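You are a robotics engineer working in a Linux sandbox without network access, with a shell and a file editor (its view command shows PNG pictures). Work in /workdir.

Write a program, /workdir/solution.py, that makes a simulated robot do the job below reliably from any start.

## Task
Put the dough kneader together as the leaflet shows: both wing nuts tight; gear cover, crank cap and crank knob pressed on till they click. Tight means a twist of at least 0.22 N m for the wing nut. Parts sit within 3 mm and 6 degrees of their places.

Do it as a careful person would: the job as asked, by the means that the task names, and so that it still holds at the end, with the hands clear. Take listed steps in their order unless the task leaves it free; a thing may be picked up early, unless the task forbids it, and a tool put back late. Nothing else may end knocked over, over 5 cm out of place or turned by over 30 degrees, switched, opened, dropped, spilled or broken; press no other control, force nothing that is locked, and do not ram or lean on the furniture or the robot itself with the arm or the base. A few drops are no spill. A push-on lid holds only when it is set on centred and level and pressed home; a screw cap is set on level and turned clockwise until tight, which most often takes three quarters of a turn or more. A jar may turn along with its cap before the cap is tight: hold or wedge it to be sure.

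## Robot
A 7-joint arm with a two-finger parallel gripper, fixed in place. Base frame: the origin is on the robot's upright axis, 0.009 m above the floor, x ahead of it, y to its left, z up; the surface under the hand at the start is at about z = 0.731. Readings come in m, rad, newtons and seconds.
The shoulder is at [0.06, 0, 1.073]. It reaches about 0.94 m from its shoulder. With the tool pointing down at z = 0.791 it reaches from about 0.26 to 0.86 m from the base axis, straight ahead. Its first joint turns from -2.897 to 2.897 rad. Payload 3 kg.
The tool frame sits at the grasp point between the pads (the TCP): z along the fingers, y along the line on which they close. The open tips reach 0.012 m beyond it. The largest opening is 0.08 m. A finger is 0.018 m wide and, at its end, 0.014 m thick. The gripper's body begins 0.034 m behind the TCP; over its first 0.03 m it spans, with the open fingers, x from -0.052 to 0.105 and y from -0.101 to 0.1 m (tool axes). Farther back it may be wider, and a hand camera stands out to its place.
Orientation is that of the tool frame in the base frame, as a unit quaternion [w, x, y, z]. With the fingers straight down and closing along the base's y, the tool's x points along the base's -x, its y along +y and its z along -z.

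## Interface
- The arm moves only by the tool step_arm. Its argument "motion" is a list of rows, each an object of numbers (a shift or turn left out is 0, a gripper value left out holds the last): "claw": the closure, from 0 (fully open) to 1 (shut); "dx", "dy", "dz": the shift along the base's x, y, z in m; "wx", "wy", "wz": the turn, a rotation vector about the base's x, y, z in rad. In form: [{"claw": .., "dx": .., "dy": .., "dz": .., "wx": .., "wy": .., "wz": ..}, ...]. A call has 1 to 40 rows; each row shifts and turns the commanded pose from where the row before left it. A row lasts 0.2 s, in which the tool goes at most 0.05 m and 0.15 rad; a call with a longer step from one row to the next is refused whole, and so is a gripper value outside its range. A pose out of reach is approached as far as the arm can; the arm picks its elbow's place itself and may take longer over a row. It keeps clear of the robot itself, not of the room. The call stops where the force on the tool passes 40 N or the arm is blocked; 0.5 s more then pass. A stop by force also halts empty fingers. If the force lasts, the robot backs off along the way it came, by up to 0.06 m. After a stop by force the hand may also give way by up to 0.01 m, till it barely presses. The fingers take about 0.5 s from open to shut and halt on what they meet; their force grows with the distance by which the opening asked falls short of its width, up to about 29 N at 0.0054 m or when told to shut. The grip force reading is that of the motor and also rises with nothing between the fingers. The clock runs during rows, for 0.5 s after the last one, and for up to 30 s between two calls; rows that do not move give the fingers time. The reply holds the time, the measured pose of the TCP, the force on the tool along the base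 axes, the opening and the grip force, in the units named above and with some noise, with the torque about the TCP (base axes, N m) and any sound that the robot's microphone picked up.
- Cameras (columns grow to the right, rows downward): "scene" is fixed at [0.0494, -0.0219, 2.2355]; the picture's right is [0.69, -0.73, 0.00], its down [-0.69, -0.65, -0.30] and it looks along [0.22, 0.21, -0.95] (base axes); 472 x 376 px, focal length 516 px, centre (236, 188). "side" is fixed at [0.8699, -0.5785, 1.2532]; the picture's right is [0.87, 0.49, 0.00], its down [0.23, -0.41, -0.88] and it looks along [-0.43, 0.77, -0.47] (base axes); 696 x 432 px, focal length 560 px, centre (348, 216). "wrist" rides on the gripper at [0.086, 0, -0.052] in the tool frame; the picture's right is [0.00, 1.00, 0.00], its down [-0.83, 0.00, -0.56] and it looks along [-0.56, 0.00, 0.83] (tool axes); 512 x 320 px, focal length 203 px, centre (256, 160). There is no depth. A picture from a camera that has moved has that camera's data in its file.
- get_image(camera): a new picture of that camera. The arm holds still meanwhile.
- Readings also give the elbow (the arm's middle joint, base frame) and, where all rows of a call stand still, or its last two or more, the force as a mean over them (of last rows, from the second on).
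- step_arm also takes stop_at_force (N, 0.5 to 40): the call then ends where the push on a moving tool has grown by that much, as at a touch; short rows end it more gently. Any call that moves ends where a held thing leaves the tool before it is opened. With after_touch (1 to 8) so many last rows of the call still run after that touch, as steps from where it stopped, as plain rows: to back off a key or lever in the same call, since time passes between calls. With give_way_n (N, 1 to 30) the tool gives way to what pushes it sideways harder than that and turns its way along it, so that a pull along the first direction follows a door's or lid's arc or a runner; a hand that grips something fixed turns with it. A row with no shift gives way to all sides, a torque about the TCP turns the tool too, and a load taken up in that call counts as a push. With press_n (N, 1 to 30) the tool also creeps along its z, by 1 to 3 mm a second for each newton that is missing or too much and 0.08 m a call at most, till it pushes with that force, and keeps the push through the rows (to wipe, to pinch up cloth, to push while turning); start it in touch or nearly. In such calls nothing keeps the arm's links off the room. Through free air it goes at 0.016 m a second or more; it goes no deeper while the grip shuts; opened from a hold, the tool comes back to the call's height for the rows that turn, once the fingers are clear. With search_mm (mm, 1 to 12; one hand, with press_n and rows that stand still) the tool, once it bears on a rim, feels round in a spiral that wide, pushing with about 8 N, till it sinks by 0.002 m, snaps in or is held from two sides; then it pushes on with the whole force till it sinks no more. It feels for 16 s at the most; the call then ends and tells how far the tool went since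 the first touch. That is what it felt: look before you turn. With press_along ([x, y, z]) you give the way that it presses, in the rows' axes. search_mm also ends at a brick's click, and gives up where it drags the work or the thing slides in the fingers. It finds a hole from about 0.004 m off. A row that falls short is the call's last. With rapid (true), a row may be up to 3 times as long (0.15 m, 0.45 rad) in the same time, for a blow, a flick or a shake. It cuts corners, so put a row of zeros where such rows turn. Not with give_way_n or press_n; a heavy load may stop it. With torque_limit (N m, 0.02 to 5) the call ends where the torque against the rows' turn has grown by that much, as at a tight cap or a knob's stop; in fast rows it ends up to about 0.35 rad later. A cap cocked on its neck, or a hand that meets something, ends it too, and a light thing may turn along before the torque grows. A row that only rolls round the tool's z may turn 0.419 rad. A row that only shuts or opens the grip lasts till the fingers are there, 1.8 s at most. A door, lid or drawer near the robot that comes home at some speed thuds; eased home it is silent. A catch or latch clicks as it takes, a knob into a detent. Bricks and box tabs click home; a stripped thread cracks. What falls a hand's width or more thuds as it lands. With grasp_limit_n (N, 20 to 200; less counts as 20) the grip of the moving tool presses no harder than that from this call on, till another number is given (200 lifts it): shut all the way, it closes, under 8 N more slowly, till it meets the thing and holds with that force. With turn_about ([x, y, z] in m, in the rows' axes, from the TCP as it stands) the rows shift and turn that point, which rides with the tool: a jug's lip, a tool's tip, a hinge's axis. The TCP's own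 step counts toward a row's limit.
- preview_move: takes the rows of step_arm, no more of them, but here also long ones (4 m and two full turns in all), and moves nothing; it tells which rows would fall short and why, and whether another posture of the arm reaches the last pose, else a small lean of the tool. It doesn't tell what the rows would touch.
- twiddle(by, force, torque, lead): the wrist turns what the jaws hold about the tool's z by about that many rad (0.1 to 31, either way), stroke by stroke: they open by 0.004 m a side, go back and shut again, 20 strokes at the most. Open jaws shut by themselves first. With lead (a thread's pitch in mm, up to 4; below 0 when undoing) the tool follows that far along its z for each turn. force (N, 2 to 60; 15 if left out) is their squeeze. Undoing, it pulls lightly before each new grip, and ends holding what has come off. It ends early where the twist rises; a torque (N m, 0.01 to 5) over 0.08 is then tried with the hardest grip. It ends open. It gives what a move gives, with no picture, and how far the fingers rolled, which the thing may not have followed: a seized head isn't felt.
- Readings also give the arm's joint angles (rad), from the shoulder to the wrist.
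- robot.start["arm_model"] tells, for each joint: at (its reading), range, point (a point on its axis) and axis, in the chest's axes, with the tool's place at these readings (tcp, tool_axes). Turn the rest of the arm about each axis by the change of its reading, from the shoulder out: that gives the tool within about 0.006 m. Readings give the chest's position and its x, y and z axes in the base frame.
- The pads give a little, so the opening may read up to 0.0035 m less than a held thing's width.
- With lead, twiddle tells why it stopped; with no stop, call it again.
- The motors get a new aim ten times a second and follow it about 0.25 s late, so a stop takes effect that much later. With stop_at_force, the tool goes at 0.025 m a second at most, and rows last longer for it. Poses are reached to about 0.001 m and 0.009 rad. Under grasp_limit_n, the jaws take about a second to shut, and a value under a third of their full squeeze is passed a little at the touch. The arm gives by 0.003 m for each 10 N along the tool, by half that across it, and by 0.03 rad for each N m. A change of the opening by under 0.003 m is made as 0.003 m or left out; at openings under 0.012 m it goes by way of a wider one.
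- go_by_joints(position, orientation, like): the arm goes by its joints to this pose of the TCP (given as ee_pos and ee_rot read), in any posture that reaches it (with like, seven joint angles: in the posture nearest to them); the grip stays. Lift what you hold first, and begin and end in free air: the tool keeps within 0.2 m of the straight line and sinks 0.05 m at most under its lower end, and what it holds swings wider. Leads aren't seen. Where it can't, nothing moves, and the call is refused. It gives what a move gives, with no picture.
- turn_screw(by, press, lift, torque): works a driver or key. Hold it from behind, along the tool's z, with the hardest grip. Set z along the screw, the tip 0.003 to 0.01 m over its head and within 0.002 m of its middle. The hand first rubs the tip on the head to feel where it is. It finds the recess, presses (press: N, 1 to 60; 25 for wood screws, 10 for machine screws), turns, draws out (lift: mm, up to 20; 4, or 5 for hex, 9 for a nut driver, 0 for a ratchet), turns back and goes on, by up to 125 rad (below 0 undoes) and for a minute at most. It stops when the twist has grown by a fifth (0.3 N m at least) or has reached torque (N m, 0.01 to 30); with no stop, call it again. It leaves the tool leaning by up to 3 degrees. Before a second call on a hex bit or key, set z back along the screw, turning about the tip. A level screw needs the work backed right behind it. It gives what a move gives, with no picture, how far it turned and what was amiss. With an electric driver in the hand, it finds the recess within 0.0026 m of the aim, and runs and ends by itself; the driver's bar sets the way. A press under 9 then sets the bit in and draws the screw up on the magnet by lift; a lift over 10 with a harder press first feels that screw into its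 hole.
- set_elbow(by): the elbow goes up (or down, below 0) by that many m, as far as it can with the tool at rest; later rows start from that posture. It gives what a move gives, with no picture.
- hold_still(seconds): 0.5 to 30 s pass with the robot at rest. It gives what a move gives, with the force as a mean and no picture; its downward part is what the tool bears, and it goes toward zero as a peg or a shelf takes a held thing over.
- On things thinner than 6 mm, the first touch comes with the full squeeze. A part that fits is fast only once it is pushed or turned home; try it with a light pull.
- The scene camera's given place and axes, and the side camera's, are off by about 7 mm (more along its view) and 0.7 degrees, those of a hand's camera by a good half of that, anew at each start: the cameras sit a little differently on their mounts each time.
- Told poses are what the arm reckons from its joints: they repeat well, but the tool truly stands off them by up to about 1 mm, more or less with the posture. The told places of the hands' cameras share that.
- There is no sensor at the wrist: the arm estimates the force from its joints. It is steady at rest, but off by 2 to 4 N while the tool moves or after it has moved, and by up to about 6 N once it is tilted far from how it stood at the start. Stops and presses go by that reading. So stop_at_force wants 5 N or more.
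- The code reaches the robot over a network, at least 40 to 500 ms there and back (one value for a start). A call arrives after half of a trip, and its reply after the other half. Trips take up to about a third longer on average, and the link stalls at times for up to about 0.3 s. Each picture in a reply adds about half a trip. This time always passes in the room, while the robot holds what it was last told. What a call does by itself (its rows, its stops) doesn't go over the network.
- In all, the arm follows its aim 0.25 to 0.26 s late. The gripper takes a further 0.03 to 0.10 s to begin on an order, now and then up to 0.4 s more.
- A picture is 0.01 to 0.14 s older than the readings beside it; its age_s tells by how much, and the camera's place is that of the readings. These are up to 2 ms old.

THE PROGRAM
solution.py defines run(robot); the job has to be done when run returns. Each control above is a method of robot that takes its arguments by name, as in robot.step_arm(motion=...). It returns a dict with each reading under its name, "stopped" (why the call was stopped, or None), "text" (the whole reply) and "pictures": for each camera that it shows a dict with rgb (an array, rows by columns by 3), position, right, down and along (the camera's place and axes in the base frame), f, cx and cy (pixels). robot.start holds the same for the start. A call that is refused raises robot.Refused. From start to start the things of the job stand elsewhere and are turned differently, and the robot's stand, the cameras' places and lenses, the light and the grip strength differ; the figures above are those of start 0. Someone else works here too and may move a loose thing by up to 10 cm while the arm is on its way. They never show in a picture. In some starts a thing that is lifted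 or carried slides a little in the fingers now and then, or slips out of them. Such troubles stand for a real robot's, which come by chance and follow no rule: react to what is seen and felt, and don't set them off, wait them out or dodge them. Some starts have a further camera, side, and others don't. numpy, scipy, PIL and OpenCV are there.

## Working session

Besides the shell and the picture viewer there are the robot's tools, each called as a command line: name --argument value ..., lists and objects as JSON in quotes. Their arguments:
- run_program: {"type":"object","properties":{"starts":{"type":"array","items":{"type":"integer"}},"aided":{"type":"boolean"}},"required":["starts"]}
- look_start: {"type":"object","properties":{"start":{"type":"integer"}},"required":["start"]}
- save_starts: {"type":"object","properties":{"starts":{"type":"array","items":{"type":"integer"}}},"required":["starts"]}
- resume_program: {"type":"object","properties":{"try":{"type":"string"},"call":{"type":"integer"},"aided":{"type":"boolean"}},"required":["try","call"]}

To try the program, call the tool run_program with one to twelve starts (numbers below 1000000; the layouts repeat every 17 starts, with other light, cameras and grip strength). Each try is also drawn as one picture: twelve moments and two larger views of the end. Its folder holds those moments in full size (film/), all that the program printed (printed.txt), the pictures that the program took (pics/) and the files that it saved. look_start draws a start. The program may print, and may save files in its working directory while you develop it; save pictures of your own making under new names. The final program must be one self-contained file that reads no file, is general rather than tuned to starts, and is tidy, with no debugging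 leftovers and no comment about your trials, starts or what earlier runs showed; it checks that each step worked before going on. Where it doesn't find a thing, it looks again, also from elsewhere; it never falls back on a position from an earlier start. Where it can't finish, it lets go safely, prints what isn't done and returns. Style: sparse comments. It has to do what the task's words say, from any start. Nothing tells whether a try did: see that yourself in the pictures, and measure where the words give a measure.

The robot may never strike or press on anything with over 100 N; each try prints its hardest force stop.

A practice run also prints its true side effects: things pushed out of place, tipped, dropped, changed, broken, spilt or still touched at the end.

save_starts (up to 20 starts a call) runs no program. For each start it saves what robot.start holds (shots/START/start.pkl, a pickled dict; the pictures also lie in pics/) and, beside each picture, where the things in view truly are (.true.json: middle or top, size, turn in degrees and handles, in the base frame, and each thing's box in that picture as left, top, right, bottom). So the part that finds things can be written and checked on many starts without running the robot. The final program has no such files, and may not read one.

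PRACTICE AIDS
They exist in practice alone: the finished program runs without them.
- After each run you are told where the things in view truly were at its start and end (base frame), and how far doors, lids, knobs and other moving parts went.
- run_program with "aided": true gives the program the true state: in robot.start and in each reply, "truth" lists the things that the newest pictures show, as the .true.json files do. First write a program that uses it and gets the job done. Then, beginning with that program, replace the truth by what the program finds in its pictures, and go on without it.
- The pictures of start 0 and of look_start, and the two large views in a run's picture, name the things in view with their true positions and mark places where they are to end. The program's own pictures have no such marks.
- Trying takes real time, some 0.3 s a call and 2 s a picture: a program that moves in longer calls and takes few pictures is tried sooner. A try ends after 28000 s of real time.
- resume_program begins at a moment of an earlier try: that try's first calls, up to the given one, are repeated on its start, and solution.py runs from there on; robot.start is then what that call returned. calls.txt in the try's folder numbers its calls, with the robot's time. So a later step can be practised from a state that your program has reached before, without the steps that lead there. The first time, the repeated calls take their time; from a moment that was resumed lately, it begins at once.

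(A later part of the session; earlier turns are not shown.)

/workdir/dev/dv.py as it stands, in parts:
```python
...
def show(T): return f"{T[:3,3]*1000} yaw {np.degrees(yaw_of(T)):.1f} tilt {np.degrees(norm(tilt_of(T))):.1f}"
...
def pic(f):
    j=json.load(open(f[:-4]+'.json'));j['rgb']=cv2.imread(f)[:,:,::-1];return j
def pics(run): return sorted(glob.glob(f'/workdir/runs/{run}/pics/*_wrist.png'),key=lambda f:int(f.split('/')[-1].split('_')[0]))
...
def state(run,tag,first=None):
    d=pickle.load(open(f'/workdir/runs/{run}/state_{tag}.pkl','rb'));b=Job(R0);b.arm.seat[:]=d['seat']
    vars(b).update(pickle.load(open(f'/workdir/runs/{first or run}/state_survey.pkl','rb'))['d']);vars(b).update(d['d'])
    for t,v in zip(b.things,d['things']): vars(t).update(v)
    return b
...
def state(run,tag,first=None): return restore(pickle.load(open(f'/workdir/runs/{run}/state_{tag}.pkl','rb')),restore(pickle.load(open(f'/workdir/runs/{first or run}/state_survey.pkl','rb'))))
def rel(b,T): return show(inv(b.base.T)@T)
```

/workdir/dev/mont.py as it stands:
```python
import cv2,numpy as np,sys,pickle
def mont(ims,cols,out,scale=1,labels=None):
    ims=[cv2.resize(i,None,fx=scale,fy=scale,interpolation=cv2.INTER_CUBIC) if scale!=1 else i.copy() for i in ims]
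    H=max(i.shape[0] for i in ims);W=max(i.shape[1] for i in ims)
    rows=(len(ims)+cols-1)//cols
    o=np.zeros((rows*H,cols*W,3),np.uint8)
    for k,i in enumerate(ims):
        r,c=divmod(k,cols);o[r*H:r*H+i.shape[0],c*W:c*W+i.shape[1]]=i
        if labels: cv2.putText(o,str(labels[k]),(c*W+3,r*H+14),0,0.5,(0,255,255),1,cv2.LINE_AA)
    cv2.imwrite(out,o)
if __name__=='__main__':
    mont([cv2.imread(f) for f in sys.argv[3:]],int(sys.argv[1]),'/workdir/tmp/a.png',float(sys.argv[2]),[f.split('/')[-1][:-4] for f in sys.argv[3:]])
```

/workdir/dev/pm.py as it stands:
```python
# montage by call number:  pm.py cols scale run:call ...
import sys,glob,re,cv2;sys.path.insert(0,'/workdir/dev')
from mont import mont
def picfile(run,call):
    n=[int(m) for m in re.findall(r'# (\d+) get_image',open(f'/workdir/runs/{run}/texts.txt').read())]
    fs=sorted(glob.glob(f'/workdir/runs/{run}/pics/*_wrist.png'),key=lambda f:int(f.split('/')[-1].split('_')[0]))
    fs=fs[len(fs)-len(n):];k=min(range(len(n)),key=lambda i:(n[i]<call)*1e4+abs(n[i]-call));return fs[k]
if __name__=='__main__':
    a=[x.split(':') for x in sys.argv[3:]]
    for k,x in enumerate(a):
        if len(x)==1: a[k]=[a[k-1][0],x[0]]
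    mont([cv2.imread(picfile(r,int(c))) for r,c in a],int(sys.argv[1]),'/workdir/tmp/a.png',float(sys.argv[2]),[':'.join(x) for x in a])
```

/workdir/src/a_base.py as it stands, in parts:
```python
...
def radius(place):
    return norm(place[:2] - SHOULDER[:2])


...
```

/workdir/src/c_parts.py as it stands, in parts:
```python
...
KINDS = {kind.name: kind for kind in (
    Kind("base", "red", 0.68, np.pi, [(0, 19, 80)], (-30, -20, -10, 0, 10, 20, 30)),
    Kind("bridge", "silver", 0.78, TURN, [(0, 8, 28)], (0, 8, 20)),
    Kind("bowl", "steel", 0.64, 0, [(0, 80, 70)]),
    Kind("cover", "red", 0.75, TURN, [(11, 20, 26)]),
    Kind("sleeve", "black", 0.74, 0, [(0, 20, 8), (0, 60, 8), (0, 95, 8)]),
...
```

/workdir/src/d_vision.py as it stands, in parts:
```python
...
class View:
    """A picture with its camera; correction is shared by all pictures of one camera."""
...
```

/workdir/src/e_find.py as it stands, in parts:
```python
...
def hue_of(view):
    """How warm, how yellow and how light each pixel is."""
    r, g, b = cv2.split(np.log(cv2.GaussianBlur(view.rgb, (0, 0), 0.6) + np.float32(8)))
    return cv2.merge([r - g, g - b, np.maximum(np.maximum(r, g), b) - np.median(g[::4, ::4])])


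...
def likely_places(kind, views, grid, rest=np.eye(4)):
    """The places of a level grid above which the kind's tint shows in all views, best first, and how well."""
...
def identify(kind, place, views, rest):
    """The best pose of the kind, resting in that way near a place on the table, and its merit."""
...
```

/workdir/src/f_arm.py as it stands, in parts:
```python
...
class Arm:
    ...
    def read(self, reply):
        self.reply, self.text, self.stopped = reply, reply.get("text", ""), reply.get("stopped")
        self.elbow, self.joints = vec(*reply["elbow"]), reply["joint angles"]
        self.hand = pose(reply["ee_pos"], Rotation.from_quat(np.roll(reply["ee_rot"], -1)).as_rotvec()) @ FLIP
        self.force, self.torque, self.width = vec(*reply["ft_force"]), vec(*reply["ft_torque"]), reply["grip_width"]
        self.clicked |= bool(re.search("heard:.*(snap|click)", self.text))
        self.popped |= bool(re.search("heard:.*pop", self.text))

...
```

View /workdir/tmp/a.png

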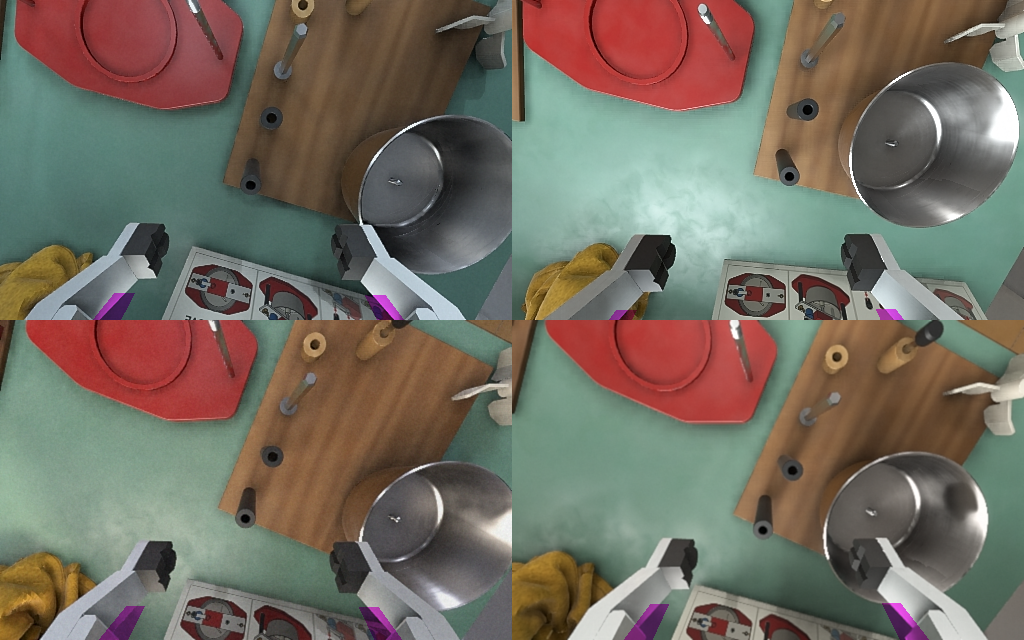

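```bash
cd /workdir && cat > tmp/k3.py <<'E'
exec(open('/workdir/dev/dv.py').read())
def est(v):
    h=hue_of(v)[3:-14,3:-3][v.free[3:-14,3:-3]==0]
    return np.r_[np.median(h[h[:,2]>np.quantile(h[:,2],0.7),:2],0),np.median(h[:,:2],0)]
for run in ['033_start1','033_start3','034_start75','035_start80','035_start83','037_start102','037_start93','037_start99']+['036_start%d'%k for k in (91,92,94,95,96,97,98,100,101)]:
    fs=pics(run)[:19]
    V=[View(pic(f),np.eye(4),0.08) for f in fs]
    E=np.array([est(v) for v in V])
    print(run,'first',E[0],'med',np.median(E,0),'sd',E.std(0))
fs=pics('037_start99')
print(np.array([est(View(pic(f),np.eye(4),0.08)) for f in fs[:228:8]]).T)
E
python3 tmp/k3.py; cat src/f_arm.py | sed -n 95,227p
```

```text
033_start1 first [-0.05 -0.02 -0.06 -0.02] med [-0.07 -0.04 -0.07 -0.02] sd [0.01 0.02 0.01 0.01]
033_start3 first [-0.03 -0.02 -0.03 -0.02] med [-0.03 -0.01 -0.03 -0.01] sd [0.01 0.01 0.01 0.01]
034_start75 first [0.03 0.01 0.04 0.03] med [0.02 0.   0.04 0.03] sd [0.01 0.01 0.01 0.01]
035_start80 first [-0.    0.1   0.03  0.13] med [0.02 0.1  0.04 0.12] sd [0.07 0.03 0.01 0.01]
035_start83 first [0.02 0.04 0.05 0.09] med [0.04 0.08 0.05 0.1 ] sd [0.04 0.03 0.01 0.01]
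037_start102 first [0.   0.09 0.05 0.11] med [0.05 0.11 0.06 0.13] sd [0.08 0.04 0.02 0.01]
037_start93 first [0.   0.07 0.01 0.07] med [-0.    0.06  0.    0.08] sd [0.01 0.01 0.01 0.  ]
037_start99 first [0.26 0.17 0.29 0.19] med [0.25 0.17 0.27 0.19] sd [0.08 0.01 0.01 0.01]
036_start91 first [0.03 0.05 0.04 0.07] med [0.01 0.05 0.03 0.07] sd [0.02 0.03 0.02 0.01]
036_start92 first [0.02 0.04 0.04 0.06] med [0.01 0.03 0.03 0.06] sd [0.07 0.03 0.02 0.01]
036_start94 first [0.   0.04 0.01 0.05] med [-0.01  0.02  0.    0.06] sd [0.01 0.02 0.01 0.02]
036_start95 first [-0.03  0.05 -0.02  0.06] med [-0.03  0.04 -0.02  0.06] sd [0.07 0.03 0.01 0.02]
036_start96 first [0.   0.   0.01 0.03] med [0.   0.   0.01 0.01] sd [0.01 0.01 0.01 0.01]
036_start97 first [0.15 0.14 0.17 0.17] med [0.15 0.13 0.15 0.16] sd [0.04 0.01 0.02 0.01]
036_start98 first [-0.04  0.02 -0.01  0.03] med [-0.02  0.   -0.02  0.01] sd [0.01 0.01 0.01 0.01]
036_start100 first [0.   0.01 0.01 0.04] med [0.   0.05 0.01 0.06] sd [0.06 0.03 0.01 0.01]
036_start101 first [-0.01  0.06 -0.01  0.08] med [-0.02  0.07 -0.01  0.09] sd [0.07 0.03 0.02 0.02]
[[0.26 0.26 0.2  0.26 0.26 0.26 0.26 0.26 0.26 0.26 0.26 0.24 0.16 0.27 0.26 0.27 0.26 0.08 0.26 0.26 0.26 0.26 0.26 0.18 0.26 0.22 0.27 0.25 0.15]
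 [0.17 0.17 0.17 0.21 0.17 0.18 0.17 0.18 0.18 0.18 0.18 0.17 0.17 0.17 0.17 0.19 0.17 0.17 0.17 0.17 0.17 0.18 0.17 0.17 0.17 0.18 0.18 0.2  0.17]
 [0.29 0.26 0.26 0.25 0.26 0.26 0.27 0.26 0.26 0.27 0.24 0.27 0.28 0.28 0.27 0.28 0.26 0.24 0.27 0.27 0.27 0.26 0.27 0.29 0.26 0.26 0.28 0.26 0.27]
 [0.19 0.19 0.2  0.22 0.2  0.19 0.19 0.19 0.21 0.18 0.21 0.18 0.18 0.19 0.19 0.21 0.19 0.21 0.19 0.19 0.19 0.2  0.19 0.2  0.19 0.19 0.2  0.2  0.22]]


def leeway(points, T, floor):
    """The forearm's room, to whichever side the arm lets its elbow hang."""
    left = heading(bearing(T[:3, 3]) + np.pi / 2)
    return min(Forearm(T, SHOULDER + UP + side * left).room(points, floor) for side in (-0.5, 0, 0.5))


def at_level(T, z):
    return shift(z=z - T[2, 3]) @ T


def straight(start, end, stride, turn=0.12):
    way, axis = end[:3, 3] - start[:3, 3], turn_of(inv(start) @ end)
    count = int(np.ceil(max(norm(way) / stride, norm(axis) / turn, 1)))
    return [pose(way * part) @ start @ pose(turn=axis * part) for part in np.arange(1, count + 1) / count]


def swing(start, end, stride, turn):
    """A path round the robot's upright axis."""
    a, b = (np.r_[radius(T[:3, 3]), bearing(T[:3, 3]), T[2, 3], bearing(T[:3, 3]) + roll_of(T), tilt_of(T)]
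            for T in (start, end))
    way = b - a
    count = int(np.ceil(max(norm(way[:3] * (1, max(a[0], b[0]), 1)) / stride, norm(way[3:]) / turn, 1)))
    return [standing(SHOULDER * (1, 1, 0) + c[0] * heading(c[1]) + UP * c[2], c[3], c[4:])
            for c in a + np.outer(np.arange(1, count + 1) / count, way)]


class Arm:
    """hand is where the hand is, aim where it was told to be."""

    def __init__(self, robot):
        self.robot, self.seat = robot, np.eye(4)
        self.loaded = self.clicked = self.popped = False
        self.read(robot.start)
        self.aim = self.hand

    def read(self, reply):
        self.reply, self.text, self.stopped = reply, reply.get("text", ""), reply.get("stopped")
        self.elbow, self.joints = vec(*reply["elbow"]), reply["joint angles"]
        self.hand = pose(reply["ee_pos"], Rotation.from_quat(np.roll(reply["ee_rot"], -1)).as_rotvec()) @ FLIP
        self.force, self.torque, self.width = vec(*reply["ft_force"]), vec(*reply["ft_torque"]), reply["grip_width"]
        self.clicked |= bool(re.search("heard:.*(snap|click)", self.text))
        self.popped |= bool(re.search("heard:.*pop", self.text))

    def rows(self, path):
        """The rows for a path, in round numbers, and the pose at which they end."""
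        rows, T = [], self.aim
        for goal in path:
            way, turn = np.round(goal[:3, 3] - T[:3, 3], 4), np.round(turn_of(goal @ inv(T)), 3)
            T = pose(T[:3, 3] + way, turn) @ pose(turn=turn_of(T))
            rows.append(dict(zip(("dx", "dy", "dz", "wx", "wy", "wz"), map(float, np.r_[way, turn]))))
        return rows, T

    def follow(self, path, opening=None, **options):
        """Runs along the poses; False if the arm stopped on the way."""
        scale = 3 if options.get("rapid") else 1
        path = [T for ends in zip([self.aim] + path, path) for T in straight(*ends, 0.049 * scale, 0.147 * scale)]
        for first in range(0, len(path), 40):
            leg = [self.aim] + path[first:first + 40]
            rows, self.aim = self.rows(leg[1:])
            if opening is not None:
                rows[0]["claw"] = float(np.clip(1 - opening / 0.08, 0, 1))
            self.read(self.robot.step_arm(motion=rows, **options))
            if self.stopped and "line" not in self.stopped:
                self.aim = self.hand
            elif self.stopped or "press_n" in options:
                z = self.hand[2, 3] - max(self.force[2], 0) * 0.3 * MM
                if self.stopped:
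                    self.aim = min(leg, key=lambda T: norm((T - at_level(self.hand, z))[:3, 3]))
                self.aim = at_level(self.aim, z)
            if not alike(self.aim, self.hand, 6 * MM, 0.04):
                self.aim = self.hand
            if self.loaded and self.width < 1 * MM:
                self.loaded = False
                raise Trouble("the part slipped out of the fingers")
            if self.stopped:
                return False
        return True

    def trust(self, share):
        """In free air, takes part of the hand's miss as an error of the aim."""
        miss = inv(self.aim) @ self.hand
        self.aim = self.aim @ pose(share * miss[:3, 3], share * turn_of(miss))

    def line(self, T, stride=0.012, **options):
        return self.follow(straight(self.aim, T, stride) + [T], **options)

    def rise(self, height, stride=0.012, **options):
        return self.line(shift(z=height) @ self.aim, stride, **options)

    def withdraw(self, distance):
        """Backs away along the fingers."""
        T = reachable(self.aim @ shift(z=distance))
        return any(self.line(T, stride * MM) for stride in (8, 3, 3))

    def settle(self, T, points=np.zeros((1, 3)), tolerance=0.3 * MM):
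        """Brings the hand to T so that these points of it are closely in place."""
        for _ in range(5):
            if not self.follow(straight(self.aim, shift(z=2 * MM) @ T, 4 * MM) + [T] * 3, stop_at_force=12):
                return False
            self.trust(0.6)
            if norm((apply(self.hand, points) - apply(T, points))[:, :2]).max() < tolerance:
                break
        return True

    def jaws(self, opening, **options):
        self.follow([self.aim], opening, **options)

    def press(self, force, rows=6):
        self.follow([self.aim] * rows, press_n=force, press_along=[0, 0, -1])

    def ease(self):
        if self.force[2] > 14:
            self.press(5)

    def raise_elbow(self):
        aside = (self.elbow - SHOULDER) @ heading(bearing(wrist_of(self.hand)) + np.pi / 2)
        if abs(aside) > 0.04:
            self.read(self.robot.set_elbow(by=0.3))
            self.aim = self.hand

    def untwist(self):
        """Turns the upper arm back to the middle of its range; the hand has to be in free air."""
        here = dict(position=self.reply["ee_pos"], orientation=self.reply["ee_rot"])
        with contextlib.suppress(self.robot.Refused):
            self.read(self.robot.go_by_joints(**here, like=[float(bearing(self.hand[:3, 3])), 0, 0, *self.joints[3:]]))
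            self.aim = self.hand

    def look(self):
        view = View(self.robot.get_image(camera="wrist")["pictures"]["wrist"], self.seat, self.width)
        self.hand = view.hand
        return view
```

```bash
cd /workdir && awk '/STEP 11 gear/{f=1} f' runs/037_start93/log.txt | cut -c1-170 | head -120; grep -h PLACED runs/03[3457]_start*/log.txt | awk '{print $2,$NF}' | sort -k1,1 -k2,2g | awk '{if($1!=p){printf "\n%s",$1;n=0};p=$1;if(n++<6)printf " %.2f",$2}'
```

```text
STEP 11 gear None
  closeup gear [-0.16 -0.05 -0.3 ] yaw -4.5 tilt [ 0. -0.] 0.72
  rescan gear [201.22  38.57   3.8 ] yaw 113.0 tilt [ 0. -0.] 0.72 [0.72 0.7  0.19]
   keyed [  9.34  -7.03 -23.39  20.25   3.88 -12.48 -28.84  14.79  -1.57 -17.94  25.7 ] [0.82 0.83 0.82 0.85]
  grasp gear 0.1 [  0.   -0.  -21.5] yaw 45.0 tilt [0. 0.] cost 0.0 roll 2.22 lean 0 w 22 True
   tight [-0.  -0.  56.6] yaw -0.0 tilt [0. 0.]
  in place gear [ 0.1  -0.25  0.08] yaw 0.1 tilt [ 0. -0.] 1.12
  closed 10.0 0.0204 [ 2.   0.5 -1.1] [ 0.23 -0.23  0.25] yaw 0.2 tilt [-0.1 -0.1]
   track [-0.02 -0.08  0.28] yaw 0.6 tilt [ 0.1 -0.6] [0.43 0.44 0.43 0.21 0.44 0.44] 0.0204
   track [ 0.03 -0.13  0.66] yaw -1.1 tilt [-0.1  1.5] [0.5  0.52 0.5  0.3  0.29 0.52] 0.0204
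  in place bridge [-0.11 -0.04  0.15] yaw 0.1 tilt [ 0. -0.] 1.02
   track [ 0.05 -0.12  0.74] yaw -3.2 tilt [0.  2.1] [0.52 0.5  0.51 0.31 0.52 0.34] 0.0204
  settled [-0.03 -1.13 22.22] yaw -0.0 tilt [-0.4  0. ] [0.76 0.61 0.  ]
  lower 0 [ 0.05 -0.64 -2.38] yaw -0.0 tilt [ 0.2 -0.2] [ 0.5 -0.1 -0.2] 
   track [0.06 0.03 0.7 ] yaw -0.8 tilt [-0.   1.5] [0.41 0.43 0.42 0.28 0.43 0.43] 0.0204
  press 8 [ 0.69 -0.94 -3.72] yaw 4.1 tilt [-0.5 -0.5] [ 0.7 -0.1  7.2] 
  review base [0.12 0.12 0.03] yaw 0.0 tilt [ 0. -0.] 0.88
  review bridge [ -0.05  -0.13 124.73] yaw 0.1 tilt [ 0. -0.]
  review gear [ -0.37   0.55 137.68] yaw 177.7 tilt [0. 0.] 0.51
  PLACED gear [ 0.19  0.73 -3.32] 5.733268473344795e-08 0.5092944425492368
TROUBLE the gear does not sit right 
  review base [-0.04 -0.03  0.08] yaw 0.0 tilt [ 0. -0.] 0.88
  review bridge [ -0.04  -0.08 124.73] yaw 0.1 tilt [ 0. -0.]
  review shaft [-0.11  0.51 30.77] yaw 57.3 tilt [0. 0.] 0.74
  closeup gear [ 0.   -0.05 -0.2 ] yaw -3.1 tilt [ 0. -0.] 0.51
  rescan gear [ -0.33   0.63 137.39] yaw 174.6 tilt [0. 0.] 0.51 [0.51 0.48 0.26]
   keyed [  3.07 -13.3  -29.66  13.98  -2.39 -18.75  24.88   8.52  -7.84 -24.21  19.43] [0.75 0.76 0.6  0.74]
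  closeup gear [-0.18  0.14  0.55] yaw -4.9 tilt [-0.  0.] 0.52
  rescan gear [ -0.51   0.75 137.72] yaw 175.4 tilt [0.6 0.4] 0.52 [0.52 0.5  0.27]
   keyed [ -0.91 -17.27  26.36  10.    -6.36 -22.73  20.91   4.54 -11.82 -28.18  15.45] [0.75 0.74 0.57 0.73]
  searched gear [('[-59.58  61.88  16.46] yaw 50.1 tilt [ 0. -0.]', '0.63'), ('[-63.35  62.83   7.31] yaw 43.3 tilt [-6.8 -5. ]', '0.59'), ('[-163.28  306.93    5.55] yaw
  closeup gear [6.23 2.24 4.8 ] yaw 9.4 tilt [ 0. -0.] 0.06
  rescan gear [-36.31  50.97  14.35] yaw 43.0 tilt [ 0. -0.] 0.31 [0.06 0.31 0.18]
   keyed [  8.6   -7.76 -24.13  19.51   3.14 -13.22 -29.58  14.05  -2.31 -18.67  24.96] [0.28 0.27 0.24 0.18]
  closeup gear [12.55 -1.45 -1.23] yaw 3.0 tilt [-0.  -0.4] 0.09
  rescan gear [-62.96  57.85  14.72] yaw 139.0 tilt [180.  -0.] 0.45 [0.09 0.05 0.45]
   keyed [  0.   -16.36  27.27  10.91  -5.45 -21.82  21.82   5.45 -10.91 -27.27  16.36] [0. 0. 0. 0.]
  closeup gear [-0.15  4.29 -4.86] yaw 10.8 tilt [-2.7 -0. ] 0.27
  rescan gear [-164.16  311.92    6.66] yaw 47.3 tilt [0. 0.] 0.28 [0.27 0.28 0.22]
   keyed [ -1.59 -17.95  25.69   9.32  -7.04 -23.4   20.23   3.87 -12.5  -28.86  14.78] [0.18 0.18 0.18 0.18]
  searched gear [('[ 526.1  -155.56   18.29] yaw 138.2 tilt [180.    0.1]', '0.87')]
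  closeup gear [-0.04  0.02 -0.35] yaw -0.1 tilt [ 0. -0.] 1.28
  rescan gear [ 526.12 -155.52   18.64] yaw 138.1 tilt [180.  -0.] 1.28 [1.28 0.68 1.28]
   keyed [  9.22  -7.14 -23.51  20.13   3.77 -12.6  -28.96  14.68  -1.69 -18.05  25.58] [0.1  0.09 0.08 0.07]
  grasp gear 61.2 [ 2.5   0.   -3.67] yaw -60.0 tilt [   0.  -149.9] cost 8.0 roll 3.07 lean 30 w 48 False
   tight [ 8.75 -0.05 15.15] yaw -0.0 tilt [ 0. -0.]
  in place gear [0.17 0.31 0.15] yaw 0.1 tilt [ 0. -0.] 1.32
  closed 10.0 0.0472 [ 0.   0.5 -0.7] [-0.24 -0.29 -0.4 ] yaw 0.0 tilt [-0.1 -0.2]
   track [-0.06 -0.07 -0.33] yaw 0.2 tilt [ 0.2 -0.1] [0.73 0.73 0.73 0.19 0.72 0.73] 0.0472
  spot [526.86 -13.61  29.73] yaw 69.3 tilt [67.2 55.4] 5.2 hand lean 63
   tight [-25.32  -0.    12.89] yaw -0.0 tilt [0. 0.]
  closeup gear [ 1.16 -3.79  3.82] yaw -0.2 tilt [-2.1 -3.7] 0.00
  rescan gear [542.57 -34.03   0.25] yaw 47.4 tilt [ 0. -0.] 0.15 [0.   0.15 0.13]
   keyed [-17.08  26.55  10.19  -6.17 -22.54  21.1    4.74 -11.63 -27.99  15.64  -0.72] [0.22 0.22 0.23 0.24]
  searched gear [('[561.07 -55.19  17.93] yaw 138.9 tilt [180.    0.1]', '0.82')]
  closeup gear [ 0.18  0.42 -0.31] yaw -0.0 tilt [ 0. -0.] 1.24
  rescan gear [560.65 -54.99  18.24] yaw 138.9 tilt [180.  -0.] 1.24 [1.24 0.71 1.24]
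   keyed [-23.76  19.88   3.51 -12.85 -29.21  14.42  -1.94 -18.3   25.33   8.97  -7.39] [0.06 0.08 0.07 0.09]
  grasp gear 60.8 [ 2.5   0.   -3.67] yaw 150.0 tilt [   0.  -150.1] cost 8.0 roll 0.93 lean 30 w 48 False
   tight [ 9.09  0.   15.74] yaw 0.0 tilt [0. 0.]
  in place gear [-0.04  0.13  0.07] yaw -0.1 tilt [0. 0.] 1.37
  closed 10.0 0.0472 [0.5 0.6 0.3] [-0.14  0.3   0.01] yaw 0.2 tilt [-0.1  0.2]
   track [ 0.22 -0.09  0.15] yaw 0.1 tilt [ 0.  -0.6] [0.76 0.76 0.76 0.21 0.76 0.76] 0.0472
  spot [526.85 -13.61  29.59] yaw -80.5 tilt [67.5 55.9] 5.1 hand lean 63
   tight [-28.21  -0.    14.36] yaw -0.0 tilt [0. 0.]
  closeup gear [1.56 0.07 1.36] yaw 0.1 tilt [-1.5 -0.9] 0.00
  rescan gear [526.24 -41.16   0.9 ] yaw 40.5 tilt [ 0. -0.] 0.26 [0.   0.26 0.23]
   keyed [  0.56 -15.8   27.83  11.47  -4.9  -21.26  22.38   6.01 -10.35 -26.71  16.92] [0.22 0.19 0.16 0.21]
  searched gear [('[542.07 -47.99  17.26] yaw 129.9 tilt [180.    0.1]', '0.85')]
  closeup gear [ 0.26  0.37 -1.11] yaw 0.0 tilt [ 0. -0.] 1.31
  rescan gear [541.62 -47.95  18.37] yaw 130.0 tilt [180.    0.1] 1.31 [1.31 0.7  1.31]
   keyed [  0.6  -15.77  27.87  11.5   -4.86 -21.22  22.41   6.05 -10.31 -26.68  16.96] [0.1  0.1  0.08 0.08]
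  grasp gear 60.8 [ 2.49  0.   -3.66] yaw 45.0 tilt [   0.  -150.2] cost 8.0 roll 0.94 lean 30 w 48 False
   tight [ 8.62 -0.   14.94] yaw 0.0 tilt [0. 0.]
  in place gear [ 0.01 -0.12  0.08] yaw 0.2 tilt [ 0. -0.] 1.36
  closed 10.0 0.0472 [-0.5 -0.9  0.5] [ 0.37  0.62 -0.2 ] yaw 0.2 tilt [0.2 0.2]
   track [ 0.11 -0.11  0.06] yaw -0.1 tilt [-0.2 -0.1] [0.82 0.83 0.82 0.2  0.83 0.83] 0.0472
  spot [526.84 -13.62  30.23] yaw 174.9 tilt [67.2 55.8] 5.1 hand lean 63
   tight [-28.32   0.    14.41] yaw 0.0 tilt [0. 0.]
  closeup gear [-1.11 -0.48  1.58] yaw -0.2 tilt [-3.7  3.7] 0.00
  rescan gear [542.2  -31.5    0.58] yaw 38.2 tilt [ 0. -0.] 0.25 [0.   0.25 0.17]
   keyed [  5.19 -11.18 -27.54  16.09  -0.27 -16.63  27.    10.64  -5.72 -22.09  21.55] [0.24 0.23 0.16 0.23]
  searched gear [('[559.58 -37.04  17.72] yaw 142.2 tilt [180.   0.]', '0.83')]
  closeup gear [ 0.21  0.37 -0.72] yaw -0.1 tilt [ 0. -0.] 1.28
  rescan gear [559.19 -36.88  18.45] yaw 142.2 tilt [180.    0.1] 1.28 [1.28 0.7  1.28]
   keyed [-14.53  29.1   12.74  -3.63 -19.99  23.65   7.28  -9.08 -25.44  18.19   1.83] [0.1  0.09 0.09 0.09]
  grasp gear 60.8 [ 2.49 -0.   -3.67] yaw -135.0 tilt [   0.  -150.1] cost 8.0 roll 1.02 lean 30 w 48 False
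   tight [ 8.96 -0.02 15.52] yaw -0.0 tilt [ 0. -0.]
  in place gear [ 0.04 -0.21  0.13] yaw 0.1 tilt [0. 0.] 1.32
  closed 10.0 0.0468 [ 0.8  0.7 -0.8] [ 0.04 -0.46 -0.33] yaw 0.0 tilt [-0.  -0.3]
   track [ 0.08 -0.09 -0.16] yaw 0.1 tilt [ 0.1 -0.2] [0.83 0.83 0.83 0.18 0.84 0.84] 0.0468
  spot [526.85 -13.62  29.9 ] yaw -5.5 tilt [67.3 55.7] 5.1 hand lean 63
   tight [-27.89   0.    14.19] yaw -0.0 tilt [ 0. -0.]
  closeup gear [ 0.86 -0.07  5.13] yaw 0.3 tilt [-4.8  4.7] 0.00
  rescan gear [546.03 -31.5   -4.42] yaw 48.6 tilt [ 0. -0.] 0.25 [0.   0.25 0.17]
   keyed [  3.16 -13.2  -29.57  14.07  -2.29 -18.66  24.98   8.62  -7.75 -24.11  19.52] [0.31 0.31 0.31 0.32]
  searched gear [('[554.28 -51.66  17.62] yaw 138.9 tilt [180.    0.1]', '0.83')]
  closeup gear [ 0.32  0.25 -0.7 ] yaw -0.2 tilt [ 0. -0.] 1.19
  rescan gear [553.87 -51.69  18.33] yaw 138.7 tilt [180.  -0.] 1.19 [1.19 0.69 1.19]
   keyed [  6.13 -10.23 -26.59  17.04   0.68 -15.68  27.95  11.59  -4.77 -21.14  22.5 ] [0.1  0.11 0.1  0.11]
  grasp gear 60.8 [ 2.49  0.   -3.66] yaw 120.0 tilt [   0.  -150.2] cost 8.0 roll 0.97 lean 30 w 48 False
   tight [ 8.94 -0.   15.49] yaw 0.0 tilt [ 0. -0.]
  in place gear [0.21 0.66 0.05] yaw 0.0 tilt [0. 0.] 1.33
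  closed 10.0 0.0472 [-0.4 -0.1  0. ] [-0.41  0.34 -0.05] yaw -0.1 tilt [ 0.2 -0.1]
   track [ 0.16 -0.12 -0.18] yaw 0.0 tilt [-0.  -0.4] [0.83 0.82 0.83 0.2  0.82 0.82] 0.0472
  spot [526.85 -13.62  29.3 ] yaw -110.4 tilt [67.4 55.8] 5.0 hand lean 63
   tight [-27.93   0.    14.21] yaw 0.0 tilt [0. 0.]
TROUBLE the gear can't be taken as it lies 
  review base [ 0.09  0.04 -0.06] yaw -0.0 tilt [ 0. -0.] 0.88
  review bridge [ -0.1   -0.1  124.73] yaw 0.1 tilt [ 0. -0.]
  review shaft [-0.11  0.51 30.77] yaw 57.3 tilt [0. 0.] 0.59
  closeup gear [-1.68  2.01  3.84] yaw -0.1 tilt [0.6 1. ] 0.00
  rescan gear [539.28 -35.22   0.4 ] yaw 39.4 tilt [ 0. -0.] 0.27 [0.   0.27 0.19]
   keyed [ -6.61 -22.97  20.67   4.3  -12.06 -28.43  15.21  -1.15 -17.52  26.12   9.76] [0.32 0.34 0.33 0.33]
  searched gear [('[552.25 -51.75  17.52] yaw 142.6 tilt [180.    0.1]', '0.85')]
  closeup gear [ 0.33  0.27 -1.07] yaw -0.0 tilt [0. 0.] 1.31
  rescan gear [551.82 -51.74  18.6 ] yaw 142.5 tilt [180.  -0.] 1.31 [1.31 0.69 1.31]
   keyed [-23.98  19.65   3.29 -13.07 -29.44  14.2   -2.16 -18.53  25.11   8.75  -7.62] [0.1  0.11 0.11 0.11]
  grasp gear 60.8 [ 2.5  -0.   -3.67] yaw 150.0 tilt [   0. -150.] cost 8.0 roll 0.85 lean 30 w 48 False
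   tight [ 8.95  0.02 15.5 ] yaw -0.0 tilt [0. 0.]

blade 0.52 0.83 0.83 0.83 0.83 0.84
bowl 0.75 0.80 0.80 0.82 0.83 0.83
bridge 0.86 0.88 0.90 0.91 0.92 0.92
bush 0.84 0.85 0.85 0.87 0.88 0.89
cap 0.72 0.72 0.73 0.73 0.76 0.78
cover 0.92 0.92 0.92 0.94 0.94 0.95
crank 0.88 0.90 0.90 0.91 0.92 0.92
dripper 0.98 0.99 0.99 0.99 1.00 1.00
gear 0.51 0.90 0.98 1.00 1.01 1.04
knob 0.91 0.96 0.97 0.98 0.99 0.99
nut 0.79 0.82 0.83 0.84 0.85 0.85
pinion 0.81 0.82 0.83 0.86 0.87 0.89
rod 1.17 1.19 1.20 1.20 1.21 1.22
shaft 0.84 0.88 0.88 0.89 0.89 0.89
sleeve 0.44 0.84 0.86 0.87 0.88 0.89
washer 0.68 0.73 0.74 0.74 0.74 0.76
```

```bash
cd /workdir && ls runs/036_start93 runs/036_start93/film | head -30; wc -l runs/036_start93/calls.txt; tail -45 runs/036_start93/calls.txt | cut -c1-170; ls runs/036_start93/pics/*_wrist.png | wc -l
```

```text
runs/036_start93:
calls.txt
film
film.png
pics
printed.txt
solution.py

runs/036_start93/film:
00_0s.png
01_35s.png
02_107s.png
03_181s.png
04_275s.png
05_395s.png
06_547s.png
07_753s.png
08_980s.png
09_1233s.png
10_1466s.png
11_1693s.png
662 runs/036_start93/calls.txt
618 1570.8 s step_arm
619 1571.2 s get_image
620 1574.7 s step_arm
621 1575.1 s get_image
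622 1578.6 s step_arm
623 1579.0 s get_image
624 1581.3 s set_elbow
625 1592.1 s step_arm
626 1592.5 s get_image
627 1596.6 s step_arm
628 1597.0 s get_image
629 1600.9 s step_arm
630 1601.3 s get_image
631 1607.0 s step_arm
632 1607.3 s get_image
633 1610.9 s step_arm
634 1611.4 s get_image
635 1615.0 s step_arm
636 1615.3 s get_image
637 1626.4 s step_arm
638 1626.8 s get_image
639 1630.8 s step_arm
640 1631.2 s get_image
641 1635.3 s step_arm
642 1635.7 s get_image
643 1641.4 s step_arm
644 1641.8 s get_image
645 1645.3 s step_arm
646 1645.7 s get_image
647 1649.3 s step_arm
648 1649.6 s get_image
649 1651.5 s set_elbow
650 1662.3 s step_arm
651 1662.7 s get_image
652 1666.5 s step_arm
653 1667.0 s get_image
654 1671.1 s step_arm
655 1671.5 s get_image
656 1677.2 s step_arm
657 1677.8 s get_image
658 1681.0 s step_arm
659 1681.4 s get_image
660 1684.7 s step_arm
661 1685.1 s get_image
662 1693.3 s step_arm
248
```

```bash
cd /workdir && cat > tmp/k1.py <<'E'
exec(open('/workdir/dev/dv.py').read())
fs=pics('036_start93');print(len(fs))
fs=fs[-6:]
mont([cv2.imread(f) for f in fs],3,'/workdir/tmp/a.png',1.0,[f.split('/')[-1] for f in fs])
for f in pics('036_start93'):
    v=View(pic(f),np.eye(4));p=v.hand[:3,3]
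    if p[0]>.7: print(f.split('/')[-1][:3],p,end=' | ')
E
python3 tmp/k1.py; grep -E '^(nut|base|gear)' runs/037_start93/log.txt; awk '/state survey/{f=1} /STEP 0/{f=0} f' runs/037_start93/log.txt | cut -c1-150 | grep -v keyed| head -60
```

```text
248
037 [0.74 0.1  0.98] | 047 [0.71 0.27 1.01] | 058 [0.74 0.42 0.83] | 060 [0.74 0.42 0.83] | 063 [0.74 0.42 0.83] | 067 [0.78 0.44 0.8 ] | 072 [0.78 0.45 0.83] | 637 [0.71 0.46 0.82] | 639 [0.71 0.46 0.82] | 641 [0.71 0.46 0.82] | 649 [0.71 0.46 0.83] | 651 [0.71 0.46 0.83] | 653 [0.71 0.46 0.83] | 662 [0.71 0.46 0.83] | 664 [0.71 0.46 0.83] | 666 [0.71 0.46 0.83] | 676 [0.71 0.46 0.83] | 678 [0.71 0.46 0.83] | 680 [0.71 0.46 0.83] | 689 [0.71 0.46 0.83] | 691 [0.7  0.46 0.83] | 693 [0.71 0.46 0.83] | 702 [0.7  0.46 0.83] | 704 [0.71 0.46 0.83] | 706 [0.71 0.46 0.83] | 715 [0.71 0.46 0.83] | 717 [0.71 0.46 0.83] | 719 [0.71 0.46 0.83] | base [377.39 404.98 749.66] yaw 141.0 tilt [ 0. -0.] 0.8809927707747081
gear [285.5  289.23  -0.06] yaw 55.6 tilt [ 0. -0.] 1.03
nut [ 301.62 -136.83    7.61] yaw 142.6 tilt [0. 0.] 0.99
nut [ 270.78 -188.35    2.14] yaw 103.1 tilt [15.6 -3.3] 0.97
== state survey call 44 pic 21 t 99.5 cpu 38 MB 264 12:59:15
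None
  grasp cover -2.4 [ 10.   0. -28.] yaw -180.0 tilt [ 0. -0.] cost 0.0 roll 1.88 lean 0 w 58 True
  grasp blade -2.9 [  0.   0. -49.] yaw -105.0 tilt [0. 0.] cost 0.0 roll 0.06 lean 0 w 22 True
  grasp crank -0.9 [ -0.    0.  -14.5] yaw -180.0 tilt [0. 0.] cost 0.0 roll 1.88 lean 0 w 22 True
  grasp gear 6.4 [-10.57   0.   -21.28] yaw -45.0 tilt [ 0. 22.] cost 5.0 roll 0.51 lean 22 w 22 True
  closeup gear [-0.36  0.02  0.61] yaw 0.1 tilt [0. 0.] 1.25
  grasp gear 6.4 [-10.57  -0.   -21.28] yaw -45.0 tilt [ 0. 22.] cost 5.0 roll 0.51 lean 22 w 22 True
  grasp gear 15.7 [-10.57  -0.   -21.28] yaw -45.0 tilt [ 0. 22.] cost 5.0 roll 0.51 lean 22 w 22 False
   tight [3.63 0.   8.98] yaw -0.0 tilt [ 0. -0.]
  in place gear [ 0.11 -0.16 -0.18] yaw 0.0 tilt [0. 0.] 1.68
  closed 9.0 0.0204 [ 0.7 -0.5  0.7] [ 0.15 -0.39  0.32] yaw -0.1 tilt [-0.  0.]
   track [ 0.17 -0.16 -0.41] yaw 0.3 tilt [-0.  -0.2] [0.69 0.69 0.69 0.28 0.69 0.69] 0.0204
  spot [532. -92.  -0.] yaw 39.6 tilt [0. 0.] 1.6 hand lean 22
   SOUND 58 heard: thud
TROUBLE the part slipped out of the fingers heard: thud | stopped in row 23: the held thing left the tool; the commanded pose is now the measured one
  searched gear [('[389.98 113.72   0.43] yaw 46.5 tilt [-10.3   0.6]', '1.22')]
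  closeup gear [-3.7  -3.06 -0.12] yaw -3.2 tilt [0.5 0.4] 0.14
  rescan gear [387.02  93.46  20.31] yaw 131.2 tilt [180.  -0.] 0.31 [0.14 0.22 0.31]
  searched gear [('[ 529.15 -196.66   17.73] yaw 126.9 tilt [180.    0.1]', '0.86'), ('[201.34  38.41   1.85] yaw 22.7 tilt [0. 0.]', '0.51')]
  closeup gear [-0.37  0.6  -0.76] yaw -0.1 tilt [0. 0.] 1.20
  rescan gear [ 528.89 -196.     18.49] yaw 126.8 tilt [180.    0.1] 1.20 [1.2  0.69 1.2 ]
  grasp gear 61.7 [ 1.87  0.   -3.36] yaw -150.0 tilt [   0. -158.] cost 8.0 roll 1.19 lean 22 w 48 False
  grasp gear 61.7 [ 1.87  0.   -3.36] yaw -150.0 tilt [   0. -158.] cost 8.0 roll 1.19 lean 22 w 48 False
   tight [3.25 0.01 8.04] yaw -0.0 tilt [0. 0.]
  in place gear [-0.52  0.32  0.08] yaw -0.0 tilt [0. 0.] 1.47
  closed 10.0 0.0468 [ 0.3  0.3 -0.2] [-0.05  0.37  0.21] yaw -0.2 tilt [-0.1 -0.1]
   track [ 0.15 -0.1  -0.44] yaw 0.1 tilt [-0.1 -0.4] [0.78 0.79 0.78 0.28 0.79 0.79] 0.0468
  spot [ 530.66 -108.15   29.95] yaw -50.4 tilt [94.  16.1] 8.7 hand lean 63
   tight [-28.84   0.    14.68] yaw -0.0 tilt [0. 0.]
  closeup gear [-1.93 -4.47 -2.13] yaw -5.6 tilt [-2.3 -4.5] 0.00
  rescan gear [ 528.   -118.64    9.71] yaw 39.8 tilt [ 0. -0.] 0.43 [0.   0.43 0.29]
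  searched gear [('[393.52 108.74   9.49] yaw 34.4 tilt [0. 0.]', '1.03'), ('[ 527.79 -118.92    8.86] yaw 42.1 tilt [ 0. -0.]', '0.50')]
  closeup gear [ 0.42 -0.04  0.27] yaw 1.4 tilt [ 0. -0.] 0.30
  rescan gear [402.32  91.89  25.1 ] yaw 135.5 tilt [180.  -0.] 0.40 [0.3  0.29 0.4 ]
  closeup gear [ 2.77  1.22 -4.15] yaw -1.6 tilt [ 0. -0.] 0.39
  rescan gear [ 529.03 -116.16    4.71] yaw 40.5 tilt [ 0. -0.] 0.39 [0.39 0.37 0.28]
  searched gear [('[201.35  38.62   1.62] yaw 22.2 tilt [0. 0.]', '0.51'), ('[ 532.55 -120.93   -0.99] yaw 41.0 tilt [0. 0.]', '0.50')]
  closeup gear [-0.32 -0.2   2.17] yaw -1.2 tilt [ 0. -0.] 0.66
  rescan gear [201.16  38.32   3.81] yaw 49.2 tilt [ 0. -0.] 0.71 [0.66 0.71 0.19]
  closeup gear [-1.16  4.48  5.43] yaw -1.9 tilt [0. 0.] 0.35
  rescan gear [ 528.33 -116.18    8.4 ] yaw 48.8 tilt [ 0. -0.] 0.41 [0.35 0.41 0.26]
  grasp gear -1.1 [ -0.    0.  -21.5] yaw -60.0 tilt [0. 0.] cost 0.0 roll 1.85 lean 0 w 22 True
  grasp knob 0.4 [ -3.2    0.   -26.78] yaw -121.9 tilt [0. 8.] cost 1.8 roll 1.48 lean 8 w 26 True
  grasp bush -2.8 [  0.   0. -21.] yaw -68.0 tilt [0. 0.] cost 0.0 roll 1.10 lean 0 w 26 True
  grasp cap 0.6 [ -0.81   0.   -14.23] yaw -113.8 tilt [0. 8.] cost 2.4 roll 1.76 lean 8 w 18 True
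  grasp nut -2.6 [ -0.  -0. -14.] yaw 0.0 tilt [0. 0.] cost 0.0 roll 1.57 lean 0 w 16 True
  grasp nut 38.9 [ -0.08  -0.2  -22.65] yaw 108.9 tilt [0. 0.] cost 26.5 roll -1.00 lean 5 w 36 False
  closeup nut [-0.02  0.13  0.24] yaw -0.2 tilt [-0.  0.] 1.05
  rescan nut [ 270.65 -188.46    2.36] yaw 102.9 tilt [15.6 -3.3] 1.05 [1.05 1.05 0.49 0.49 0.43 0.5  0.49 0.54 0.5 ]
  grasp nut 38.3 [ -0.04  -0.21 -22.54] yaw 108.9 tilt [0. 0.] cost 25.9 roll -1.00 lean 5 w 36 False
  grasp nut 38.4 [ -0.04  -0.21 -22.54] yaw 108.9 tilt [0. 0.] cost 25.9 roll -1.00 lean 5 w 36 False
  in place nut [-0.17 -0.03 -0.06] yaw 0.2 tilt [ 0. -0.] 1.26
  closed 2.0 0.0032 [0.5 0.1 1.1] [-0.27 -0.04 -0.35] yaw 0.0 tilt [-0.  -0.1]
TROUBLE the fingers missed the part 
  grasp nut 38.4 [  0.04   0.21 -22.54] yaw -71.1 tilt [ 0. -0.] cost 25.9 roll 2.14 lean 5 w 36 False
  closeup nut [-3.34 -2.2  -1.12] yaw -15.2 tilt [1.6 7.4] 0.56
  rescan nut [ 272.97 -191.62    0.14] yaw 170.6 tilt [ 0. -0.] 0.98 [0.56 0.98 0.53 0.53 0.48 0.48 0.51 0.48 0.43]
  grasp nut 17.4 [  0.     0.   -20.86] yaw 108.9 tilt [ 0. -0.] cost 6.7 roll 0.18 lean 0 w 36 False
  grasp nut 17.4 [  0.     0.   -20.86] yaw 108.9 tilt [ 0. -0.] cost 6.7 roll 0.18 lean 0 w 36 False
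```

View /workdir/tmp/a.png

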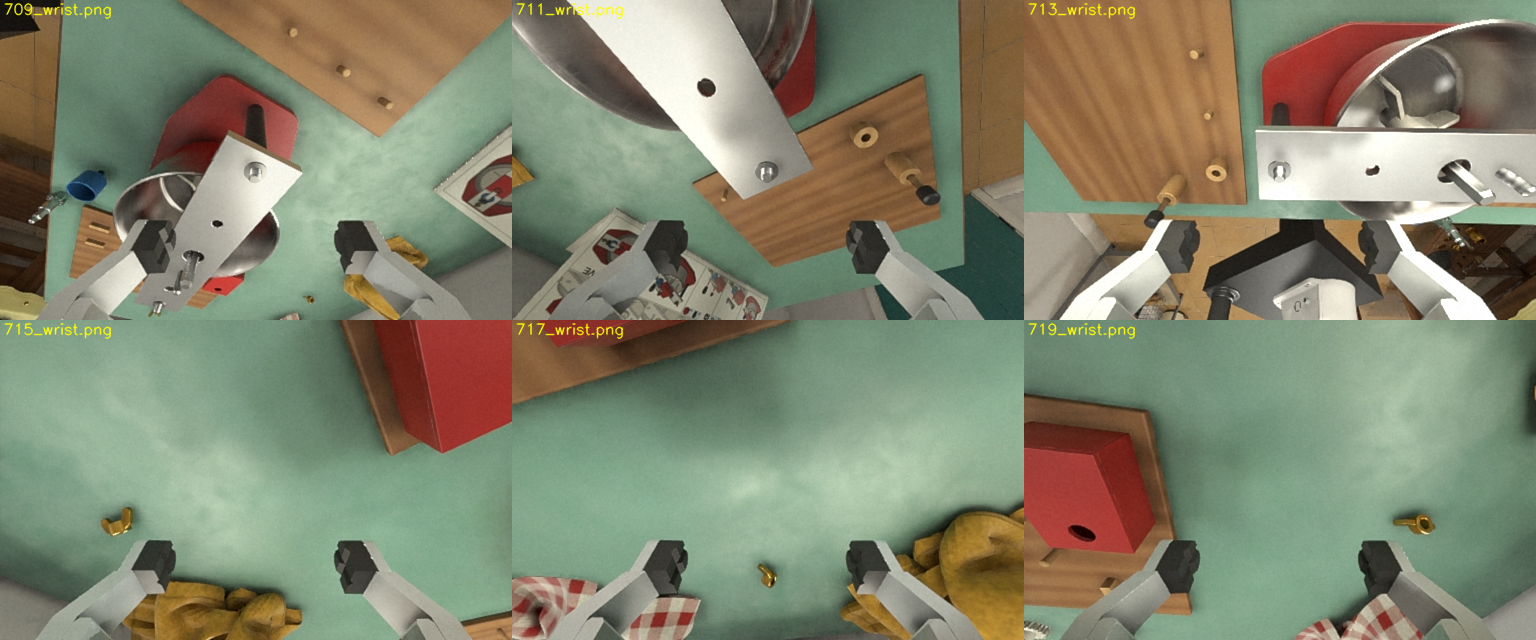

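```bash
cd /workdir && sed -n 1,94p src/f_arm.py; cat > tmp/k1.py <<'E'
exec(open('/workdir/dev/dv.py').read())
b=state('037_start93',7)
V=[View(pic(f),b.arm.seat,0.08) for f in pics('036_start93')[-3:]]
k=KINDS['nut'];P=likely_places(k,V,b.ground.grid)[0];print(P[:3])
for p in P[:2]:
    T,m=max((identify(k,p,V,r) for r in k.rests),key=second);print(show(T),rel(b,T),m,radius(T[:3,3]))
    if m>.8: pickle.dump(T,open('tmp/nut93.pkl','wb'))
fs=pics('037_start93')[50:68]
mont([cv2.imread(f) for f in fs],6,'/workdir/tmp/a.png',.6,[f.split('/')[-1] for f in fs])
E
python3 tmp/k1.py
```

```text
# ---------------------------------------------------------------- the arm

ROLLS = (-1.85, 3.45)
STROKE = (3.3, -1.65)
BODY = MM * np.array([((-25, -103, 34), (25, 103, 60)), ((-34, -104, 60), (34, 104, 125)),
                      ((25, -20, 41), (53, 20, 86)), ((-72, -8, 68), (-34, 8, 100)),
                      ((-96, -18, 47), (-70, 18, 85)), ((-109, -18, 56), (-96, 18, 85)),
                      ((-47, -91, 107), (47, 47, 150)), ((-55, -55, 150), (55, 55, 300))])
BODY_CORNERS = np.vstack([box_corners(*box) for box in BODY])
FOREARM = MM * np.array([(0, 0, 55), (0, 85, 48), (-50, 80, 45), (-100, 70, 45), (-150, 50, 50), (-200, 25, 55),
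                         (-270, 0, 60)])


class Trouble(Exception):
    """A step did not go as planned."""


class Lost(Trouble):
    """Trying again will not help."""


def roll_of(T):
    """The hand's yaw against the arm's bearing, on the side that the last joint can take."""
    return 0.785 + wrap(yaw_of(T) - bearing(T[:3, 3]) - 0.785)


def wrist_of(T):
    """About where the forearm ends."""
    flange = apply(T, UP * 0.207)
    ahead = unit(flange - SHOULDER)
    return flange - 0.088 * unit(ahead - T[:3, 2] * (ahead @ T[:3, 2]))


def overreach(T):
    """How much too far, or below 0 too near, the hand is."""
    distance = norm(wrist_of(T) - SHOULDER)
    return distance - np.clip(distance, 0.22, 0.7175)


def in_reach(T):
    return ROLLS[0] < roll_of(T) < ROLLS[1] and not overreach(T)


def reachable(T):
    """T, moved along the arm's bearing as far as need be."""
    for _ in range(8):
        excess = overreach(T)
        if not excess:
            break
        T = pose(-1.1 * excess * heading(bearing(T[:3, 3]))) @ T
    return T


def hand_boxes(opening):
    return np.r_[finger_boxes(opening), BODY]


def lowest(T, boxes):
    return T[2, 3] + (boxes * T[2, :3]).min(1).sum(1).min()


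def room(points, T, boxes):
    """The gap between the points and the boxes of a hand at T."""
    local = apply(inv(T), points[norm(points[:, :2] - T[:2, 3]) < 0.3])
    local = local[((local > boxes[:, 0].min(0) - 0.04) & (local < boxes[:, 1].max(0) + 0.04)).all(1)]
    gaps = np.maximum(boxes[:, None, 0] - local, local - boxes[:, None, 1])
    return (norm(np.maximum(gaps, 0)) + np.minimum(gaps.max(2), 0)).min(initial=0.04)


class Forearm:
    """About where the forearm is for a hand at T and an elbow on that side. It bulges along the wrist's hinge."""

    def __init__(self, T, elbow=SHOULDER + UP):
        flange, down = apply(T, UP * 0.207), -T[:3, 2]
        left, ahead = heading(bearing(flange) + np.pi / 2), unit(flange - SHOULDER)
        for _ in range(3):
            hinge = np.cross(ahead, down)
            self.bend = hinge @ left
            hinge = unit(hinge + left * max(0.1 - self.bend, 0))
            crook = unit(np.cross(down, hinge))
            wrist = flange - 0.088 * crook
            span, out = norm(wrist - SHOULDER), unit(wrist - SHOULDER)
            spread = 0.21 + np.arccos(np.clip((0.393 ** 2 + span ** 2 - 0.327 ** 2) / (2 * 0.393 * span), -1, 1))
            aside = unit(np.cross(out, np.cross(out, elbow - SHOULDER)))
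            ahead = unit(ahead / 2 + out * np.cos(spread) + aside * np.sin(spread))
        self.roll = 0.785 + wrap(-np.arctan2(crook @ T[:3, 1], crook @ T[:3, 0]) - 0.785)
        self.balls = wrist + FOREARM[:, :2] @ (ahead, hinge)

    def room(self, points, floor):
        high = points[points[:, 2] > self.balls[:, 2].min() - 0.08]
        gaps = norm(high[:, None] - self.balls).min(0, initial=1)
        return (np.minimum(gaps, self.balls[:, 2] - floor) - FOREARM[:, 2]).min()
[[0.81 0.53 0.75]
 [0.75 0.61 0.75]
 [0.65 0.61 0.75]]
[803.87 538.99 761.49] yaw 43.8 tilt 127.9 [242.4  375.1   12.49] yaw 83.4 tilt 127.9 0.9397665909744153 0.9186172240168664
[769.36 619.52 761.9 ] yaw 44.9 tilt 110.5 [164.42 415.05  12.9 ] yaw 84.6 tilt 110.5 0.5159400220153956 0.9418037337455872
```

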